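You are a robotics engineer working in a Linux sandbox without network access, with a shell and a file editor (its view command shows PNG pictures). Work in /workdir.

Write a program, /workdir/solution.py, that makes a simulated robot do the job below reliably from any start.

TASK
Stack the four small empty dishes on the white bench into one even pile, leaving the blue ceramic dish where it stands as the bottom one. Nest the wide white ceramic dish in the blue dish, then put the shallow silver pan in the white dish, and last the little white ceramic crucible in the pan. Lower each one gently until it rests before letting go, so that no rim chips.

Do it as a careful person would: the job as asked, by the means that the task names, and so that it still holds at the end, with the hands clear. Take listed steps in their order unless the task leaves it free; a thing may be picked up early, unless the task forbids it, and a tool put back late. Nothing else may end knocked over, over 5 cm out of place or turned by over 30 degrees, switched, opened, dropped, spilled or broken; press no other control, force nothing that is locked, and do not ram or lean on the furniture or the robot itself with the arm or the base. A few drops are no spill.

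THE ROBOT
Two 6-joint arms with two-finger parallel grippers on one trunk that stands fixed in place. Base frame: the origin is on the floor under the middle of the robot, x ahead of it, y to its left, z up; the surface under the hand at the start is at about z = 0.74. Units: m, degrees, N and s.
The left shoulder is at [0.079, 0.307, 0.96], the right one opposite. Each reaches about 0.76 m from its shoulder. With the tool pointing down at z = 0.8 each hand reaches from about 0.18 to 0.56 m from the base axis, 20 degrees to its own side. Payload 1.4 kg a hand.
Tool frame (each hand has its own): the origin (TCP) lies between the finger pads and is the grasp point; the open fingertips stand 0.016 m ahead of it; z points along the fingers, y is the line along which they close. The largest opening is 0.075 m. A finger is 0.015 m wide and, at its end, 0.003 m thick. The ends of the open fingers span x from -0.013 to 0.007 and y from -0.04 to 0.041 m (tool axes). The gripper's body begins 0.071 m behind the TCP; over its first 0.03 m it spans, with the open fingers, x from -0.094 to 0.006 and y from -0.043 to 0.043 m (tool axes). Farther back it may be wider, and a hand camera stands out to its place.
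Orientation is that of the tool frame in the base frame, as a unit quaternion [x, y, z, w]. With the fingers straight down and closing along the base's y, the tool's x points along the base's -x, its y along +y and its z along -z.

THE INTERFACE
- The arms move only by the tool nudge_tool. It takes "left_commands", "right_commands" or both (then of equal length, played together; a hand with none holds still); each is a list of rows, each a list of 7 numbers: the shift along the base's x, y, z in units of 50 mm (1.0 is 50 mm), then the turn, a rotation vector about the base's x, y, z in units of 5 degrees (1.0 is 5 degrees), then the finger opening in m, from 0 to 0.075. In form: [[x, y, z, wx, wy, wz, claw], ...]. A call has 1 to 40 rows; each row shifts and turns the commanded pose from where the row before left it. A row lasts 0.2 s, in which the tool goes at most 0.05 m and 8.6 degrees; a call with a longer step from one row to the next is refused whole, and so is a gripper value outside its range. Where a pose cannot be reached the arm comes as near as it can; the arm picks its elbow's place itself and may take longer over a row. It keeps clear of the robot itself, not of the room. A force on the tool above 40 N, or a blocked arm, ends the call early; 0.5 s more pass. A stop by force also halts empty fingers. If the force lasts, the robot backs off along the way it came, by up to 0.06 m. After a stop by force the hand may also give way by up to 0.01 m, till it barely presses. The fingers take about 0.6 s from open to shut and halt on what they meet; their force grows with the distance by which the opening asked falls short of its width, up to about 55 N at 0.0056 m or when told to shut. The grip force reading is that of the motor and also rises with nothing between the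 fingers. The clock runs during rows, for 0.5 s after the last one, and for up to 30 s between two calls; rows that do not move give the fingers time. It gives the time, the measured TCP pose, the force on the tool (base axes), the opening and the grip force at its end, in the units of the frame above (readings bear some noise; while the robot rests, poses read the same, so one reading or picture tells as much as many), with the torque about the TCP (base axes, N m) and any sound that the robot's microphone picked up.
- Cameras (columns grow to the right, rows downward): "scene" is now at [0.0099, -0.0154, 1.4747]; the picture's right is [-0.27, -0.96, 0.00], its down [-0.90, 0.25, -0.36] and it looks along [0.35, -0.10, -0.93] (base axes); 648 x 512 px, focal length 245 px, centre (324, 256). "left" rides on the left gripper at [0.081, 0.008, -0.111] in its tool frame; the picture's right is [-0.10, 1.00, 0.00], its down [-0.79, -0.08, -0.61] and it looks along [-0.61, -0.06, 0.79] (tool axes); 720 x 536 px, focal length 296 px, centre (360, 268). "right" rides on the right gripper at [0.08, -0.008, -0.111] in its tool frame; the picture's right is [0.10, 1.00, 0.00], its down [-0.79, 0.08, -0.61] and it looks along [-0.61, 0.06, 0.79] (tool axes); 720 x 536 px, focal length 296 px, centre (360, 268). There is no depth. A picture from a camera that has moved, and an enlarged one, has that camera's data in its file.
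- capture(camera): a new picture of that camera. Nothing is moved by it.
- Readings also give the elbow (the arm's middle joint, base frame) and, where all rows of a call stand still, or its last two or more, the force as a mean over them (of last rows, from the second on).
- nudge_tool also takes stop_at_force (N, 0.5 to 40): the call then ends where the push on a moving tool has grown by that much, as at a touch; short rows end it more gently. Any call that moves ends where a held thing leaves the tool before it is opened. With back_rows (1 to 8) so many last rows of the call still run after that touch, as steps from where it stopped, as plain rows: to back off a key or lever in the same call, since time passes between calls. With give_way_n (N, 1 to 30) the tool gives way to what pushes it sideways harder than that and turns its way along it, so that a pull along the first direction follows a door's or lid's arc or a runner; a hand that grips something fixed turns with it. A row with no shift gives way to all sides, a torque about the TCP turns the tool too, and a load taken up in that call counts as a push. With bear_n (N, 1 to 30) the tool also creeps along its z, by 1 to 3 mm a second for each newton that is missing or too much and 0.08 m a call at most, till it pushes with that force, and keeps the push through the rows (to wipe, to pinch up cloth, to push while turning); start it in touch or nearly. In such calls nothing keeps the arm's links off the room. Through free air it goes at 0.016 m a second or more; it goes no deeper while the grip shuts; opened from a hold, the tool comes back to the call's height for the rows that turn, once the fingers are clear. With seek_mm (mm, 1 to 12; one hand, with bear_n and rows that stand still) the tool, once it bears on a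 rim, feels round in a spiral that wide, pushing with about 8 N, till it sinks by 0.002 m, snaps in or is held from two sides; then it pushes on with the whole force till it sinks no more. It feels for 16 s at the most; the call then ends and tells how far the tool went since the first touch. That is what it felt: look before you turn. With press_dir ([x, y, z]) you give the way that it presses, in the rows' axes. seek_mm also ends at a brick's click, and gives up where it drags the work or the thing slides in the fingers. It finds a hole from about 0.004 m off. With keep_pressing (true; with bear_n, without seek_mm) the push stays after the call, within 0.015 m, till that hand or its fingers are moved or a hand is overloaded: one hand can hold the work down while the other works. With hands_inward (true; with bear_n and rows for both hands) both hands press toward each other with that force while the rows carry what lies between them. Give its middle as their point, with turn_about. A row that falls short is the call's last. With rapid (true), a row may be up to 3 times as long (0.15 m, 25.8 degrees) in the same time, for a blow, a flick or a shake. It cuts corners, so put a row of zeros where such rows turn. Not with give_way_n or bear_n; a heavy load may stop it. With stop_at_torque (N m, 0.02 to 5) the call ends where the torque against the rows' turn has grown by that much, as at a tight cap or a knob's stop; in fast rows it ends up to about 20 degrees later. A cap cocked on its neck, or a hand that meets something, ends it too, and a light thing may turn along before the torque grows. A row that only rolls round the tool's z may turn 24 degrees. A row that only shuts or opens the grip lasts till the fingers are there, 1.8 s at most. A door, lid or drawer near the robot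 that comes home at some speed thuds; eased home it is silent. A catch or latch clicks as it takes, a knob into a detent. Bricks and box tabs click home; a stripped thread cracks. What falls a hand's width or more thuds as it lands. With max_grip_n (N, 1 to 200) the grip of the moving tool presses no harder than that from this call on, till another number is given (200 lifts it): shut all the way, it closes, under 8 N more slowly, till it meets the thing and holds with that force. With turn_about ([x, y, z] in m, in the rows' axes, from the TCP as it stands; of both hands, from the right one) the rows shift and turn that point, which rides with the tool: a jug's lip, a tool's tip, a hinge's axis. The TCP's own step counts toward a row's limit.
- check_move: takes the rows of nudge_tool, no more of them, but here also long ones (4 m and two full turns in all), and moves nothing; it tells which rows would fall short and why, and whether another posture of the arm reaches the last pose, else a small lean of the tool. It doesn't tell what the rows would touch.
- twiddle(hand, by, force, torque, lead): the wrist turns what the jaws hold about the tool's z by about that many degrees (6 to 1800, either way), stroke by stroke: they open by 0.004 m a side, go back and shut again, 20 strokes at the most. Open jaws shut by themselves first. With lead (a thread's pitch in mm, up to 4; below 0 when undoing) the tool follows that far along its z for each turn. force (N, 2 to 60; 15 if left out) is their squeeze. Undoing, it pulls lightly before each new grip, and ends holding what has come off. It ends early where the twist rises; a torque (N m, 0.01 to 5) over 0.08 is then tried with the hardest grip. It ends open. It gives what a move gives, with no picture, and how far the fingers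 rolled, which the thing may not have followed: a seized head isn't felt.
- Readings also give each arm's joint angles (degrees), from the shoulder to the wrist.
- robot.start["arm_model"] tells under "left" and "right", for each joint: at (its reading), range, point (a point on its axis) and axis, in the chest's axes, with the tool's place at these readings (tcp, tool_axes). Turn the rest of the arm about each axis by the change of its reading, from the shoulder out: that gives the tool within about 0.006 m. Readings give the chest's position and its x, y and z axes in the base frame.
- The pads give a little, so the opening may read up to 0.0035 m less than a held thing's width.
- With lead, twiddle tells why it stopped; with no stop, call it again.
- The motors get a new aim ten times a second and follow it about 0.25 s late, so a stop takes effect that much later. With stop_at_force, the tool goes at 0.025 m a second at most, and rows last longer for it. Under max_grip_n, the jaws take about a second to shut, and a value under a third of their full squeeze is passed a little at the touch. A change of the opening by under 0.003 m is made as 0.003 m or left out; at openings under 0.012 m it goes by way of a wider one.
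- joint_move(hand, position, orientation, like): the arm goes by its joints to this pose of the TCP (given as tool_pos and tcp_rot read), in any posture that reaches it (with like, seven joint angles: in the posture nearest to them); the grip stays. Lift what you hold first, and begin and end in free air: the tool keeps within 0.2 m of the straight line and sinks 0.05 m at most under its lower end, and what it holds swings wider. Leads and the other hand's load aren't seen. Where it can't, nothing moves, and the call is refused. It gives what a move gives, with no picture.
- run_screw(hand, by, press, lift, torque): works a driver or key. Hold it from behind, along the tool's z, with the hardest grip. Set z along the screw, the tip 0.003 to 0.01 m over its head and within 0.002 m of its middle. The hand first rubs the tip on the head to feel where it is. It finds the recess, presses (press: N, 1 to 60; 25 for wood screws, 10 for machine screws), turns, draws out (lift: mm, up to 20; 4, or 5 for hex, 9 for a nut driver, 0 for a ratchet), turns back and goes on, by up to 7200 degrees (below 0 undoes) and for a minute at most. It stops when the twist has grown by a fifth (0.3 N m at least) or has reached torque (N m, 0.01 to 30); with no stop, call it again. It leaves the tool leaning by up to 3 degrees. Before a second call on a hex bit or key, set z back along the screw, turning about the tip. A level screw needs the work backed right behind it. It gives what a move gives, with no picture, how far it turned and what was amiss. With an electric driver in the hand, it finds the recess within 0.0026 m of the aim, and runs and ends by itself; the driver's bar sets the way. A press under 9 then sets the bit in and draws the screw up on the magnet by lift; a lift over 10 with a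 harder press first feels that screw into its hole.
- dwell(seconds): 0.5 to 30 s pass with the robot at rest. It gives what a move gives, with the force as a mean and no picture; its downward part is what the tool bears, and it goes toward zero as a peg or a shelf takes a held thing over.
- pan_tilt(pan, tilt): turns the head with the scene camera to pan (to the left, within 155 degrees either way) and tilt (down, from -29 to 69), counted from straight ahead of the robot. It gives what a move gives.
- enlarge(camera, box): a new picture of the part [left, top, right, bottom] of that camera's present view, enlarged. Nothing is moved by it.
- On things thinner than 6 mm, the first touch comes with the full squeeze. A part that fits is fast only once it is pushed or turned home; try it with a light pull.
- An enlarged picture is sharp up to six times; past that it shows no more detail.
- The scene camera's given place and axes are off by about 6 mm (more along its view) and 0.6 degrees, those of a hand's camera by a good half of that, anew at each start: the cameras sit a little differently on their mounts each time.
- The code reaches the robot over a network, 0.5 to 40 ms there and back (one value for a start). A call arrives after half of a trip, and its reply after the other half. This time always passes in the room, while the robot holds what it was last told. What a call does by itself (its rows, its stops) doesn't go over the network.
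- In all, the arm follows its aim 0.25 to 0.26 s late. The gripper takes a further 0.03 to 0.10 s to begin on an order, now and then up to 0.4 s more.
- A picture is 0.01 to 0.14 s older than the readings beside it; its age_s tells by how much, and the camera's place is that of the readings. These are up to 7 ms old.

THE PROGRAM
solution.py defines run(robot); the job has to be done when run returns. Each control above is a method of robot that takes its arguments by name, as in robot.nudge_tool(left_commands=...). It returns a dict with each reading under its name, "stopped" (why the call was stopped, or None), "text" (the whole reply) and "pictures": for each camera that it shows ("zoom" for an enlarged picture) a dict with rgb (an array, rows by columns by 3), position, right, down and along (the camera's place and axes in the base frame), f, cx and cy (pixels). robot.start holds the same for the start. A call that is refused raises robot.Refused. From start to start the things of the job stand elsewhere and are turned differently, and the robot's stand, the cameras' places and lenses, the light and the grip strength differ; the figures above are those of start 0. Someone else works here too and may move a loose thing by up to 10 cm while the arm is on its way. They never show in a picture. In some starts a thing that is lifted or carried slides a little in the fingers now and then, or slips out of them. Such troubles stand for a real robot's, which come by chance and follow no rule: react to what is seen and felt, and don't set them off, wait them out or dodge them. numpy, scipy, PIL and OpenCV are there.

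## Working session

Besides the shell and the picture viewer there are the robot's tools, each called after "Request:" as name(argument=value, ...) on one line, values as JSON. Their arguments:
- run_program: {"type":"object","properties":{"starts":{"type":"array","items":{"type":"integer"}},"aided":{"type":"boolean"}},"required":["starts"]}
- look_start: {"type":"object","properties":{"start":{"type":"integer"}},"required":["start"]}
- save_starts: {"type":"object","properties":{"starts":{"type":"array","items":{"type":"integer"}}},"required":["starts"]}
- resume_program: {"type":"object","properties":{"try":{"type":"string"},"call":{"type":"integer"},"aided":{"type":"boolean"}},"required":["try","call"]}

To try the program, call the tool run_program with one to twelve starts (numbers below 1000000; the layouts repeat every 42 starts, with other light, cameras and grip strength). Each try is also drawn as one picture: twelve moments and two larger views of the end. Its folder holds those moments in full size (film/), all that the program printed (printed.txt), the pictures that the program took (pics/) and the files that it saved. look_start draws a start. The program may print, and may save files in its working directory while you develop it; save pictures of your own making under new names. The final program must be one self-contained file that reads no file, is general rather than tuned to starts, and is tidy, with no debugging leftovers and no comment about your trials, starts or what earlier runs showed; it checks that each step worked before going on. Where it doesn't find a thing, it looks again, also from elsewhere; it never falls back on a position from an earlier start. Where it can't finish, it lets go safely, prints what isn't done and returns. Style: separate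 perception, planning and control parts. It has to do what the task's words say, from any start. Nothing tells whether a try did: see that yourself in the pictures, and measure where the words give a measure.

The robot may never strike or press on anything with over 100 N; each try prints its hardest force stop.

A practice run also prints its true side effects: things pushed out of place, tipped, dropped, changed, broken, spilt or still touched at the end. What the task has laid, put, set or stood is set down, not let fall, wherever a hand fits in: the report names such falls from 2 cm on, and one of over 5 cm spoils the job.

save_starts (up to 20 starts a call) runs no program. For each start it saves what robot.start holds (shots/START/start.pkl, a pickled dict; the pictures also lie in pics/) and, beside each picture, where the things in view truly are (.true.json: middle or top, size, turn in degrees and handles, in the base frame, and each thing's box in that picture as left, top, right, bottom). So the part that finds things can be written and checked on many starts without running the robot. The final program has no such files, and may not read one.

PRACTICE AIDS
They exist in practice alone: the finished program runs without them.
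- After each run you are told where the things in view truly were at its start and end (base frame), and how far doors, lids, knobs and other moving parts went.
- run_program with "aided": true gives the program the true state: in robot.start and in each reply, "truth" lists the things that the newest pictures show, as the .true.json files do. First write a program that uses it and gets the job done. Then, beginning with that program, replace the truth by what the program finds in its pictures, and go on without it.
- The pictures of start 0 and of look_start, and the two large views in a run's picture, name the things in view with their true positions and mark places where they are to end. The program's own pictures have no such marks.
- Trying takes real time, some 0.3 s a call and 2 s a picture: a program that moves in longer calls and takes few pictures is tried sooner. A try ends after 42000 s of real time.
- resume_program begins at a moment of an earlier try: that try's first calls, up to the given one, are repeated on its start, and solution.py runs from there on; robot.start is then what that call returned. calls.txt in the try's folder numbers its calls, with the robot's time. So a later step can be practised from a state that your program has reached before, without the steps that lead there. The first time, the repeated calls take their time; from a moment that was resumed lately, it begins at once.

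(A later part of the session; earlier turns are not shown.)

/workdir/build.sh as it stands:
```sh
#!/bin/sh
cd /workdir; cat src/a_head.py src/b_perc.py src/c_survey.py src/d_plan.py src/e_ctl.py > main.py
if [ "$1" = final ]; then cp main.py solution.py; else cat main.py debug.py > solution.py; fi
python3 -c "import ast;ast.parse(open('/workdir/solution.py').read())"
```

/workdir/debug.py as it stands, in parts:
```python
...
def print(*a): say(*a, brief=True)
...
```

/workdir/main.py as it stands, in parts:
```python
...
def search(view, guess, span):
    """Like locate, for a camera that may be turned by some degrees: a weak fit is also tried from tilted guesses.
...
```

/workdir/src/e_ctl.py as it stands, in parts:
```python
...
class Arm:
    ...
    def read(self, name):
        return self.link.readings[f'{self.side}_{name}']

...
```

Request:
run_program(starts=[88,89,90,91,92,93], aided=true)

```text
start 88: the program ran to its end; ended at 370 s after 224 calls; force stops 0; side effects: none; picture: runs/042_start88/film.png
truly, at the start (base frame, m): etching dish middle [0.494, -0.036, 0.755], turned -64.0 degrees; rinsing dish middle [0.58, -0.218, 0.76], turned -174.0 degrees; weighing pan middle [0.524, -0.5, 0.748], turned -172.0 degrees; crucible middle [0.435, 0.142, 0.76], turned 148.0 degrees; upper grip lever middle [0.642, -0.378, 0.922], turned to 0.0 degrees (shut 0.0, open 55.0); upper right grip jaw middle [0.688, -0.295, 0.995], slid to 0.0 (shut 0.0, open 0.003); upper left grip jaw middle [0.688, -0.264, 0.995], slid to 0.0 (shut 0.0, open 0.003); lower grip lever middle [0.642, -0.181, 0.872], turned to 0.0 degrees (shut 0.0, open 55.0); lower right grip jaw middle [0.688, -0.295, 0.859], slid to 0.0 (shut 0.0, open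 0.003); sanding disc middle [0.685, 0.495, 0.965], turned to 0.0 degrees (shut 0.0, open 360.0); lower left grip jaw middle [0.688, -0.264, 0.859], slid to 0.0 (shut 0.0, open 0.003); crosshead middle [0.692, -0.285, 1.219], slid to -0.0 (shut 0.0, open 0.28); belt tension lever middle [0.742, 0.305, 0.944], turned to -0.0 degrees (shut 0.0, open 40.0)
truly, at the end (base frame, m): etching dish middle [0.58, -0.217, 0.781], turned -77.0 degrees; rinsing dish middle [0.58, -0.217, 0.76], turned -174.0 degrees; weighing pan middle [0.582, -0.217, 0.777], turned -124.0 degrees; crucible middle [0.583, -0.217, 0.794], turned 150.0 degrees; crosshead down button middle [0.562, -0.693, 0.998], slid to -0.0 (shut 0.0, open 0.004); tensile test button middle [0.562, -0.693, 0.945], slid to -0.0 (shut 0.0, open 0.004); upper grip lever middle [0.642, -0.378, 0.922], turned to 0.0 degrees (shut 0.0, open 55.0)
truly, parts that move: upper grip lever turns from 0 (shut) to 55 (open) degrees: 0 at the start, 0 to 0 on the way, 0 at the end; upper right grip jaw slides from 0 (shut) to 3 (open) mm: 0 at the start, 0 to 0 on the way, 0 at the end; upper left grip jaw slides from 0 (shut) to 3 (open) mm: 0 at the start, 0 to 0 on the way, 0 at the end; lower grip lever turns from 0 (shut) to 55 (open) degrees: 0 at the start, 0 to 0 on the way, 0 at the end; lower right grip jaw slides from 0 (shut) to 3 (open) mm: 0 at the start, 0 to 0 on the way, 0 at the end; sanding disc turns from 0 (shut) to 360 (open) degrees: 0 at the start, 0 to 0 on the way, 0 at the end; lower left grip jaw slides from 0 (shut) to 3 (open) mm: 0 at the start, 0 to 0 on the way, 0 at the end; crosshead slides from 0 (shut) to 280 (open) mm: -0 at the start, -0 to -0 on the way, -0 at the end
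 28 DROP white dish 4 20 T[480. -49. 755.] foot 0.74 tilt 0 blue [ 580. -218.  780.]
 31 Looking again: the right arm stopped: the held thing left.
 94 DROP pan 5 23 T[ 497. -432.  748.] foot 0.74 tilt 0 blue [ 581. -217.  780.]
 97 Looking again: the right arm stopped: the held thing left.
173 DROP crucible 9 33 T[425.  78. 760.] foot 0.74 tilt 0 blue [ 580. -217.  780.]
176 Looking again: the right arm stopped: the held thing left.
224 The four dishes are in one even pile.
224 END off [ 0  0 16] [2 0 4] [ 3  0 34]

start 89: the program ran to its end; ended at 727 s after 347 calls; force stops 0; side effects: crucible a was dropped, not set down; picture: runs/042_start89/film.png
truly, at the start (base frame, m): etching dish middle [0.574, 0.094, 0.755], turned 172.0 degrees; rinsing dish middle [0.483, -0.101, 0.76], turned 27.0 degrees; weighing pan middle [0.559, -0.324, 0.748], turned -130.0 degrees; crucible middle [0.446, 0.24, 0.76], turned 62.0 degrees; lower grip lever middle [0.692, -0.281, 0.872], turned to 0.0 degrees (shut 0.0, open 55.0); upper left grip jaw middle [0.738, -0.364, 0.995], slid to 0.0 (shut 0.0, open 0.003); upper right grip jaw middle [0.738, -0.395, 0.995], slid to 0.0 (shut 0.0, open 0.003); upper grip lever middle [0.692, -0.478, 0.922], turned to 0.0 degrees (shut 0.0, open 55.0)
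truly, at the end (base frame, m): etching dish middle [0.482, -0.102, 0.782], turned 164.0 degrees; rinsing dish middle [0.482, -0.102, 0.76], turned 27.0 degrees; weighing pan middle [0.481, -0.102, 0.778], turned -105.0 degrees; crucible middle [0.493, 0.001, 0.757], turned 71.0 degrees
truly, parts that move: lower grip lever turns from 0 (shut) to 55 (open) degrees: 0 at the start, 0 to 0 on the way, 0 at the end; upper left grip jaw slides from 0 (shut) to 3 (open) mm: 0 at the start, 0 to 0 on the way, 0 at the end; upper right grip jaw slides from 0 (shut) to 3 (open) mm: 0 at the start, 0 to 0 on the way, 0 at the end; upper grip lever turns from 0 (shut) to 55 (open) degrees: 0 at the start, 0 to 0 on the way, 0 at the end; sanding disc turns from 0 (shut) to 360 (open) degrees: 0 at the start, 0 to 0 on the way, 0 at the end; belt sander power switch turns from 0 (shut) to 24 (open) degrees: -0 at the start, -0 to -0 on the way, -0 at the end; belt tension lever turns from 0 (shut) to 40 (open) degrees: -0 at the start, -0 to -0 on the way, -0 at the end; lower left grip jaw slides from 0 (shut) to 3 (open) mm: 0 at the start, 0 to 0 on the way, 0 at the end
 29 DROP white dish 2 14 T[574.  84. 755.] foot 0.74 tilt 0 blue [ 483. -101.  780.]
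 32 Looking again: the left arm stopped: the held thing left.
105 DROP pan 2 16 T[ 547. -314.  748.] foot 0.74 tilt 0 blue [ 483. -101.  780.]
108 Looking again: the right arm stopped: the held thing left.
199 DROP crucible 15 26 T[493.   1. 757.] foot 0.725 tilt 75 blue [ 482. -102.  780.]
202 Looking again: the left arm stopped: the held thing left.
210 Looking again: the crucible does not show anywhere.
227 Looking again: the crucible is not where it was.
233 Looking again: the crucible does not show anywhere.
251 Looking again: the crucible is not where it was.
258 Looking again: the crucible does not show anywhere.
276 Looking again: the crucible is not where it was.
283 Looking again: the crucible does not show anywhere.
301 Looking again: the crucible is not where it was.
308 Looking again: the crucible does not show anywhere.
325 Looking again: the crucible is not where it was.
331 Looking again: the crucible does not show anywhere.
347 Not done, not in the pile: crucible.
347 END off [ 0  0 17] [-1  0  5] [ 11 103  -3]

start 90: the program ran to its end; ended at 832 s after 371 calls; force stops 0; side effects: none; picture: runs/042_start90/film.png
truly, at the start (base frame, m): etching dish middle [0.464, 0.025, 0.755], turned 86.0 degrees; rinsing dish middle [0.486, -0.178, 0.76], turned -61.0 degrees; weighing pan middle [0.367, -0.367, 0.748], turned 164.0 degrees; crucible middle [0.519, 0.158, 0.76], turned 118.0 degrees; upper grip lever middle [0.592, -0.378, 0.922], turned to 0.0 degrees (shut 0.0, open 55.0); upper left grip jaw middle [0.638, -0.264, 0.995], slid to 0.0 (shut 0.0, open 0.003); lower grip lever middle [0.592, -0.181, 0.872], turned to 0.0 degrees (shut 0.0, open 55.0); upper right grip jaw middle [0.638, -0.295, 0.995],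 slid to 0.0 (shut 0.0, open 0.003); sanding disc middle [0.635, 0.495, 0.965], turned to 0.0 degrees (shut 0.0, open 360.0); lower left grip jaw middle [0.638, -0.264, 0.859], slid to 0.0 (shut 0.0, open 0.003); lower right grip jaw middle [0.638, -0.295, 0.859], slid to 0.0 (shut 0.0, open 0.003); crosshead middle [0.642, -0.285, 1.219], slid to -0.0 (shut 0.0, open 0.28); belt tension lever middle [0.692, 0.305, 0.944], turned to -0.0 degrees (shut 0.0, open 40.0)
truly, at the end (base frame, m): etching dish middle [0.485, -0.177, 0.782], turned 76.0 degrees; rinsing dish middle [0.485, -0.177, 0.76], turned -61.0 degrees; weighing pan middle [0.486, -0.178, 0.778], turned 154.0 degrees; crucible middle [0.454, 0.132, 0.757], turned 102.0 degrees; upper grip lever middle [0.592, -0.378, 0.922], turned to 0.0 degrees (shut 0.0, open 55.0); crosshead down button middle [0.512, -0.693, 0.998], slid to -0.0 (shut 0.0, open 0.004); tensile test button middle [0.512, -0.693, 0.945], slid to -0.0 (shut 0.0, open 0.004); test speed dial middle [0.508, -0.706, 0.852], turned to 120.0 degrees (shut 0.0, open 240.0); sanding disc middle [0.635, 0.495, 0.965], turned to 0.0 degrees (shut 0.0, open 360.0); upper right grip jaw middle [0.638, -0.295, 0.995], slid to 0.0 (shut 0.0, open 0.003)
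truly, parts that move: upper grip lever turns from 0 (shut) to 55 (open) degrees: 0 at the start, 0 to 0 on the way, 0 at the end; upper left grip jaw slides from 0 (shut) to 3 (open) mm: 0 at the start, 0 to 0 on the way, 0 at the end; lower grip lever turns from 0 (shut) to 55 (open) degrees: 0 at the start, 0 to 0 on the way, 0 at the end; upper right grip jaw slides from 0 (shut) to 3 (open) mm: 0 at the start, 0 to 0 on the way, 0 at the end; sanding disc turns from 0 (shut) to 360 (open) degrees: 0 at the start, 0 to 0 on the way, 0 at the end; lower left grip jaw slides from 0 (shut) to 3 (open) mm: 0 at the start, 0 to 0 on the way, 0 at the end; lower right grip jaw slides from 0 (shut) to 3 (open) mm: 0 at the start, 0 to 0 on the way, 0 at the end; crosshead slides from 0 (shut) to 280 (open) mm: -0 at the start, -0 to -0 on the way, -0 at the end
 12 calibrate right [ 500. -320.  740.] False [0. 0. 0.]
 33 DROP white dish 6 19 T[447.  -3. 755.] foot 0.74 tilt 0 blue [ 486. -178.  780.]
 36 Looking again: the right arm stopped: the held thing left.
101 DROP pan 15 23 T[ 433. -273.  748.] foot 0.74 tilt 0 blue [ 486. -178.  780.]
104 Looking again: the right arm stopped: the held thing left.
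167 PLAN crucible left 1.00 [-18.   0.] [0. 0.] RELAY [380.  -8. 780.]
185 DROP crucible 4 19 T[454. 132. 757.] foot 0.725 tilt 75 blue [ 485. -177.  780.]
188 Looking again: the left arm stopped: the held thing left.
195 Looking again: the crucible does not show anywhere.
222 Looking again: the crucible is not where it was.
234 Looking again: the crucible is not where it was.
241 Looking again: the crucible does not show anywhere.
260 Looking again: the crucible is not where it was.
273 Looking again: the crucible is not where it was.
286 Looking again: the crucible is not where it was.
294 Looking again: the crucible does not show anywhere.
320 Looking again: the crucible is not where it was.
334 Looking again: the crucible is not where it was.
364 Looking again: the crucible is not where it was.
371 Not done, not in the pile: crucible.
371 END off [ 0  0 17] [ 1 -1  5] [-31 309  -3]

start 91: the program ran to its end; ended at 414 s after 256 calls; force stops 0; side effects: none; picture: runs/042_start91/film.png
truly, at the start (base frame, m): etching dish middle [0.543, 0.028, 0.755], turned 170.0 degrees; rinsing dish middle [0.553, -0.147, 0.76], turned -154.0 degrees; weighing pan middle [0.42, -0.301, 0.748], turned 36.0 degrees; crucible middle [0.566, 0.23, 0.76], turned -91.0 degrees; lower grip lever middle [0.642, -0.231, 0.872], turned to 0.0 degrees (shut 0.0, open 55.0); upper right grip jaw middle [0.688, -0.345, 0.995], slid to 0.0 (shut 0.0, open 0.003); upper grip lever middle [0.642, -0.428, 0.922], turned to 0.0 degrees (shut 0.0, open 55.0); sanding disc middle [0.685, 0.445, 0.965], turned to 0.0 degrees (shut 0.0, open 360.0)
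truly, at the end (base frame, m): etching dish middle [0.549, -0.147, 0.779], turned 152.0 degrees; rinsing dish middle [0.549, -0.147, 0.76], turned -154.0 degrees; weighing pan middle [0.551, -0.147, 0.775], turned 50.0 degrees; crucible middle [0.551, -0.148, 0.792], turned -123.0 degrees; upper grip lever middle [0.642, -0.428, 0.922], turned to 0.0 degrees (shut 0.0, open 55.0)
truly, parts that move: lower grip lever turns from 0 (shut) to 55 (open) degrees: 0 at the start, 0 to 0 on the way, 0 at the end; upper right grip jaw slides from 0 (shut) to 3 (open) mm: 0 at the start, 0 to 0 on the way, 0 at the end; upper grip lever turns from 0 (shut) to 55 (open) degrees: 0 at the start, 0 to 0 on the way, 0 at the end; sanding disc turns from 0 (shut) to 360 (open) degrees: 0 at the start, 0 to 0 on the way, 0 at the end; lower left grip jaw slides from 0 (shut) to 3 (open) mm: 0 at the start, 0 to 0 on the way, 0 at the end; lower right grip jaw slides from 0 (shut) to 3 (open) mm: 0 at the start, 0 to 0 on the way, 0 at the end; upper left grip jaw slides from 0 (shut) to 3 (open) mm: 0 at the start, 0 to 0 on the way, 0 at the end; test speed dial turns from 0 (shut) to 240 (open) degrees: 120 at the start, 120 to 120 on the way, 120 at the end
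 27 DROP white dish 6 15 T[511.  -7. 755.] foot 0.74 tilt 0 blue [ 553. -147.  780.]
 30 Looking again: the right arm stopped: the held thing left.
 97 Looking again: the pan is not where it was.
119 DROP pan 2 16 T[ 473. -353.  748.] foot 0.74 tilt 0 blue [ 550. -148.  780.]
122 Looking again: the right arm stopped: the held thing left.
183 PLAN crucible left 0.90 [-28.   0.] [0. 0.] RELAY [452.  -8. 780.]
202 DROP crucible 12 25 T[509. 129. 760.] foot 0.74 tilt 0 blue [ 549. -147.  780.]
205 Looking again: the left arm stopped: the held thing left.
256 The four dishes are in one even pile.
256 END off [ 0  0 14] [2 0 2] [ 2 -1 32]

start 92: the program ran to its end; ended at 736 s after 337 calls; force stops 0; side effects: none; picture: runs/042_start92/film.png
truly, at the start (base frame, m): etching dish middle [0.544, -0.044, 0.755], turned -9.0 degrees; rinsing dish middle [0.586, -0.269, 0.76], turned 87.0 degrees; weighing pan middle [0.489, -0.516, 0.748], turned -143.0 degrees; crucible middle [0.444, 0.117, 0.76], turned -107.0 degrees; lower grip lever middle [0.692, -0.281, 0.872], turned to 0.0 degrees (shut 0.0, open 55.0); upper grip lever middle [0.692, -0.478, 0.922], turned to 0.0 degrees (shut 0.0, open 55.0); upper left grip jaw middle [0.738, -0.364, 0.995], slid to 0.0 (shut 0.0, open 0.003); upper right grip jaw middle [0.738, -0.395, 0.995], slid to 0.0 (shut 0.0, open 0.003); lower left grip jaw middle [0.738, -0.364, 0.859], slid to 0.0 (shut 0.0, open 0.003); lower right grip jaw middle [0.738, -0.395, 0.859], slid to 0.0 (shut 0.0, open 0.003); sanding disc middle [0.735, 0.395, 0.965], turned to 0.0 degrees (shut 0.0, open 360.0)
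truly, at the end (base frame, m): etching dish middle [0.586, -0.269, 0.782], turned -32.0 degrees; rinsing dish middle [0.586, -0.269, 0.76], turned 87.0 degrees; weighing pan middle [0.587, -0.269, 0.778], turned -122.0 degrees; crucible middle [0.472, -0.069, 0.757], turned -102.0 degrees
truly, parts that move: lower grip lever turns from 0 (shut) to 55 (open) degrees: 0 at the start, 0 to 0 on the way, 0 at the end; upper grip lever turns from 0 (shut) to 55 (open) degrees: 0 at the start, 0 to 0 on the way, 0 at the end; upper left grip jaw slides from 0 (shut) to 3 (open) mm: 0 at the start, 0 to 0 on the way, 0 at the end; upper right grip jaw slides from 0 (shut) to 3 (open) mm: 0 at the start, 0 to 0 on the way, 0 at the end; lower left grip jaw slides from 0 (shut) to 3 (open) mm: 0 at the start, 0 to 0 on the way, 0 at the end; lower right grip jaw slides from 0 (shut) to 3 (open) mm: 0 at the start, 0 to 0 on the way, 0 at the end; sanding disc turns from 0 (shut) to 360 (open) degrees: 0 at the start, 0 to 0 on the way, 0 at the end; belt tension lever turns from 0 (shut) to 40 (open) degrees: -0 at the start, -0 to -0 on the way, -0 at the end
 28 DROP white dish 5 20 T[528. -60. 755.] foot 0.74 tilt 0 blue [ 586. -269.  780.]
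 31 Looking again: the right arm stopped: the held thing left.
 99 DROP pan 3 16 T[ 507. -487.  748.] foot 0.74 tilt 0 blue [ 587. -269.  780.]
102 Looking again: the right arm stopped: the held thing left.
187 DROP crucible 11 25 T[472. -69. 757.] foot 0.725 tilt 75 blue [ 586. -269.  780.]
190 Looking again: the right arm stopped: the held thing left.
197 Looking again: the crucible does not show anywhere.
214 Looking again: the crucible is not where it was.
220 Looking again: the crucible does not show anywhere.
236 Looking again: the crucible does not show anywhere.
253 Looking again: the crucible is not where it was.
259 Looking again: the crucible does not show anywhere.
277 Looking again: the crucible is not where it was.
284 Looking again: the crucible does not show anywhere.
303 Looking again: the crucible is not where it was.
309 Looking again: the crucible does not show anywhere.
330 Looking again: the crucible is not where it was.
337 Not done, not in the pile: crucible.
337 END off [ 0  0 17] [1 0 5] [-114  200   -3]

start 93: the program ran to its end; ended at 658 s after 345 calls; force stops 0; side effects: none; picture: runs/042_start93/film.png
truly, at the start (base frame, m): etching dish middle [0.59, 0.082, 0.755], turned 112.0 degrees; rinsing dish middle [0.496, -0.131, 0.76], turned -81.0 degrees; weighing pan middle [0.569, -0.342, 0.748], turned -56.0 degrees; crucible middle [0.454, 0.269, 0.76], turned 113.0 degrees; lower grip lever middle [0.692, -0.231, 0.872], turned to 0.0 degrees (shut 0.0, open 55.0)
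truly, at the end (base frame, m): etching dish middle [0.495, -0.13, 0.782], turned 88.0 degrees; rinsing dish middle [0.495, -0.13, 0.76], turned -81.0 degrees; weighing pan middle [0.497, -0.13, 0.778], turned -26.0 degrees; crucible middle [0.494, 0.188, 0.757], turned 80.0 degrees
truly, parts that move: lower grip lever turns from 0 (shut) to 55 (open) degrees: 0 at the start, 0 to 0 on the way, 0 at the end; sanding disc turns from 0 (shut) to 360 (open) degrees: 0 at the start, 0 to 0 on the way, 0 at the end; belt sander power switch turns from 0 (shut) to 24 (open) degrees: -0 at the start, -0 to -0 on the way, -0 at the end; belt tension lever turns from 0 (shut) to 40 (open) degrees: -0 at the start, -0 to -0 on the way, -0 at the end; lower left grip jaw slides from 0 (shut) to 3 (open) mm: 0 at the start, 0 to 0 on the way, 0 at the end; upper grip lever turns from 0 (shut) to 55 (open) degrees: 0 at the start, 0 to 0 on the way, 0 at the end; lower right grip jaw slides from 0 (shut) to 3 (open) mm: 0 at the start, 0 to 0 on the way, 0 at the end; upper left grip jaw slides from 0 (shut) to 3 (open) mm: 0 at the start, 0 to 0 on the way, 0 at the end
  7 PLAN white dish left 0.76 [ 0. 15.] [-12. -12.] RELAY [524.  16. 770.]
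 34 DROP white dish 3 9 T[577.  69. 755.] foot 0.74 tilt 0 blue [ 496. -131.  780.]
 37 Looking again: the left arm stopped: the held thing left.
 45 PLAN white dish left 0.51 [ 0. 15.] [-12. -12.] RELAY [524.  16. 770.]
 87 calibrate right [ 500. -272.  740.] False [0. 0. 0.]
144 DROP pan 7 14 T[ 546. -258.  748.] foot 0.74 tilt 0 blue [ 496. -131.  780.]
147 Looking again: the right arm stopped: the held thing left.
159 Looking again: the pan is not where it was.
221 PLAN crucible left 0.90 [-28.   0.] [0. 0.] RELAY [500.  -8. 780.]
236 DROP crucible 6 21 T[494. 188. 757.] foot 0.725 tilt 75 blue [ 495. -130.  780.]
239 Looking again: the left arm stopped: the held thing left.
246 Looking again: the crucible does not show anywhere.
261 Looking again: no hand can take the crucible to the pile.
266 Looking again: the crucible does not show anywhere.
282 Looking again: no hand can take the crucible to the pile.
288 Looking again: the crucible does not show anywhere.
303 Looking again: no hand can take the crucible to the pile.
308 Looking again: the crucible does not show anywhere.
324 Looking again: no hand can take the crucible to the pile.
330 Looking again: the crucible does not show anywhere.
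345 Not done, not in the pile: crucible.
345 END off [ 0  0 17] [2 0 5] [ -1 318  -3]
```

```bash
cd /workdir && for d in runs/0*; do f=$d/log.txt; [ -f $f ] || continue; grep -q ' DROP ' $f && continue; python3 - "$f" <<'EOF'
import sys,re
L=open(sys.argv[1]).read().split('\n'); plan=None; out=[]; last=''
for l in L:
    m=re.search(r'PLAN (white|pan|crucible)',l)
    if m: plan=m.group(1)
    if 'Looking again' in l and ('held thing' in l or 'not in the fingers' in l): out.append((l.split()[0],plan,'left' if 'held thing' in l else 'notin'))
    if 'END off' in l: last=l
if out: print(sys.argv[1].split('/')[1],out,last[4:])
EOF
done; ls runs | wc -l; for d in runs/0*; do [ -f $d/log.txt ] && ! grep -q ' DROP ' $d/log.txt && echo $d; done | sed 's/.*start//' | sort -un | wc -l; grep -l -i 'held thing' runs/*start10??/printed.txt
```

```text
011_start0 [('30', 'white', 'left')] 
014_start3 [('173', 'crucible', 'notin')] END off [ 0  0 17] [7 4 6] [ 3  1 35]
018_start3 [('28', 'white', 'left')] END off [ 0  0 15] [ 0 -8  3] [-389 -418  223]
022_start2 [('24', 'white', 'left'), ('131', 'pan', 'left')] END off [ 0  0 17] [2 1 5] [-1  0 35]
025_start0 [('60', 'pan', 'left')] END off [ 0  0 15] [2 0 3] [ 3  2 33]
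025_start45 [('25', 'white', 'left')] END off [ 0  0 16] [0 0 4] [ 0  0 34]
025_start52 [('24', 'white', 'left')] END off [ 0  0 13] [ 2 -1  2] [ 0  0 31]
025_start53 [('65', 'pan', 'left')] END off [ 0  0 14] [2 0 2] [ 3  0 32]
034_start62 [('22', 'white', 'left'), ('43', 'white', 'left')] END off [ 0  1 17] [2 0 5] [ 1  0 35]
040_start69 [('64', 'white', 'left'), ('90', 'white', 'left'), ('115', 'white', 'left')] END off [ 0  0 17] [2 2 6] [-1  1 35]
040_start71 [('26', 'white', 'left')] END off [ 0  0 13] [ 1 -1  2] [ 1  0 31]
041_start83 [('26', 'white', 'left')] END off [ 0  0 14] [1 0 2] [-1 -1 32]
165
88
runs/027_start1003/printed.txt
runs/027_start1006/printed.txt
```

```bash
cd /workdir && ls runs/042_start89 runs/042_start89/pics | head -40; sed -n 195,235p runs/042_start89/calls.txt | cut -c1-150
```

```text
runs/042_start89:
calls.txt
f014_whi.jpg
f018_whi.jpg
f021_whi.jpg
f025_whi.jpg
f042_whi.jpg
f045_whi.jpg
f047_whi.jpg
f049_whi.jpg
f054_whi.jpg
f056_blu.jpg
f056_whi.jpg
f059_blu.jpg
f059_whi.jpg
f063_blu.jpg
f063_whi.jpg
f066_blu.jpg
f066_whi.jpg
f068_blu.jpg
f068_whi.jpg
f075_blu.jpg
f075_whi.jpg
f085_pan.jpg
f085_whi.jpg
f092_pan.jpg
f094_pan.jpg
f096_pan.jpg
f101_pan.jpg
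f115_pan.jpg
f117_pan.jpg
f121_pan.jpg
f124_pan.jpg
f129_pan.jpg
f131_pan.jpg
f131_whi.jpg
f133_pan.jpg
f133_whi.jpg
f135_pan.jpg
f135_whi.jpg
195 308.4 s enlarge
196 312.9 s nudge_tool
197 314.1 s nudge_tool
198 320.6 s nudge_tool
199 320.7 s capture
200 321.6 s nudge_tool
201 323.4 s nudge_tool
202 325.9 s nudge_tool
203 334.5 s nudge_tool
204 335.6 s nudge_tool
205 336.8 s pan_tilt
206 336.8 s capture
207 336.9 s enlarge
208 336.9 s enlarge
209 337.0 s enlarge
210 337.0 s enlarge
211 350.3 s pan_tilt
212 350.3 s capture
213 350.4 s enlarge
214 350.4 s enlarge
215 350.4 s enlarge
216 353.4 s nudge_tool
217 353.4 s enlarge
218 356.8 s nudge_tool
219 356.8 s enlarge
220 361.8 s nudge_tool
221 364.8 s nudge_tool
222 364.8 s enlarge
223 368.1 s nudge_tool
224 368.2 s enlarge
225 373.1 s nudge_tool
226 393.5 s nudge_tool
227 393.5 s enlarge
228 403.4 s nudge_tool
229 404.5 s pan_tilt
230 404.6 s capture
231 404.6 s enlarge
232 404.6 s enlarge
233 404.7 s enlarge
234 410.6 s pan_tilt
235 410.6 s capture
```

```bash
cd /workdir && ./build.sh final && cp solution.py good_v3.py && rm -rf src_v3 && cp -r src src_v3 && python3 - <<'EOF'
import ast,re,collections
s=open('solution.py').read()
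print('lines',s.count('\n'),'longest',max(map(len,s.split('\n'))))
t=ast.parse(s)
names=collections.Counter(re.findall(r'[A-Za-z_]\w*',s))
defs=[n.name for n in ast.walk(t) if isinstance(n,(ast.FunctionDef,ast.ClassDef))]
defs+=[x.id for n in ast.walk(t) if isinstance(n,ast.Assign) for tg in n.targets for x in ast.walk(tg) if isinstance(x,ast.Name)]
defs+=[n.target.id for n in ast.walk(t) if isinstance(n,ast.AnnAssign)]
defs+=[a.arg for n in ast.walk(t) if isinstance(n,ast.arguments) for a in n.args]
print('used once:',sorted({d for d in defs if names[d]<2}))
for f in ast.walk(t):
    if isinstance(f,ast.FunctionDef):
        loads={x.id for x in ast.walk(f) if isinstance(x,ast.Name) and isinstance(x.ctx,ast.Load)}
        st={x.id for x in ast.walk(f) if isinstance(x,ast.Name) and isinstance(x.ctx,ast.Store)}|{a.arg for a in f.args.args}
        un=st-loads-{'_','self'}
        if un: print('unused in',f.name,un)
EOF
grep -n -i -E 'truth|open\(|pickle|debug|DROP\b|imwrite|trial|\bstart [0-9]' solution.py; grep -n 'print(' solution.py; tail -4 solution.py
```

```text
lines 1546 longest 120
used once: []
1252:                print(f'Looking again: {trouble}.')
1257:        print(f'Not done, not in the pile: {missing}.' if missing else 'The four dishes are in one even pile.')


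def run(robot):
    Job(robot).run()
```

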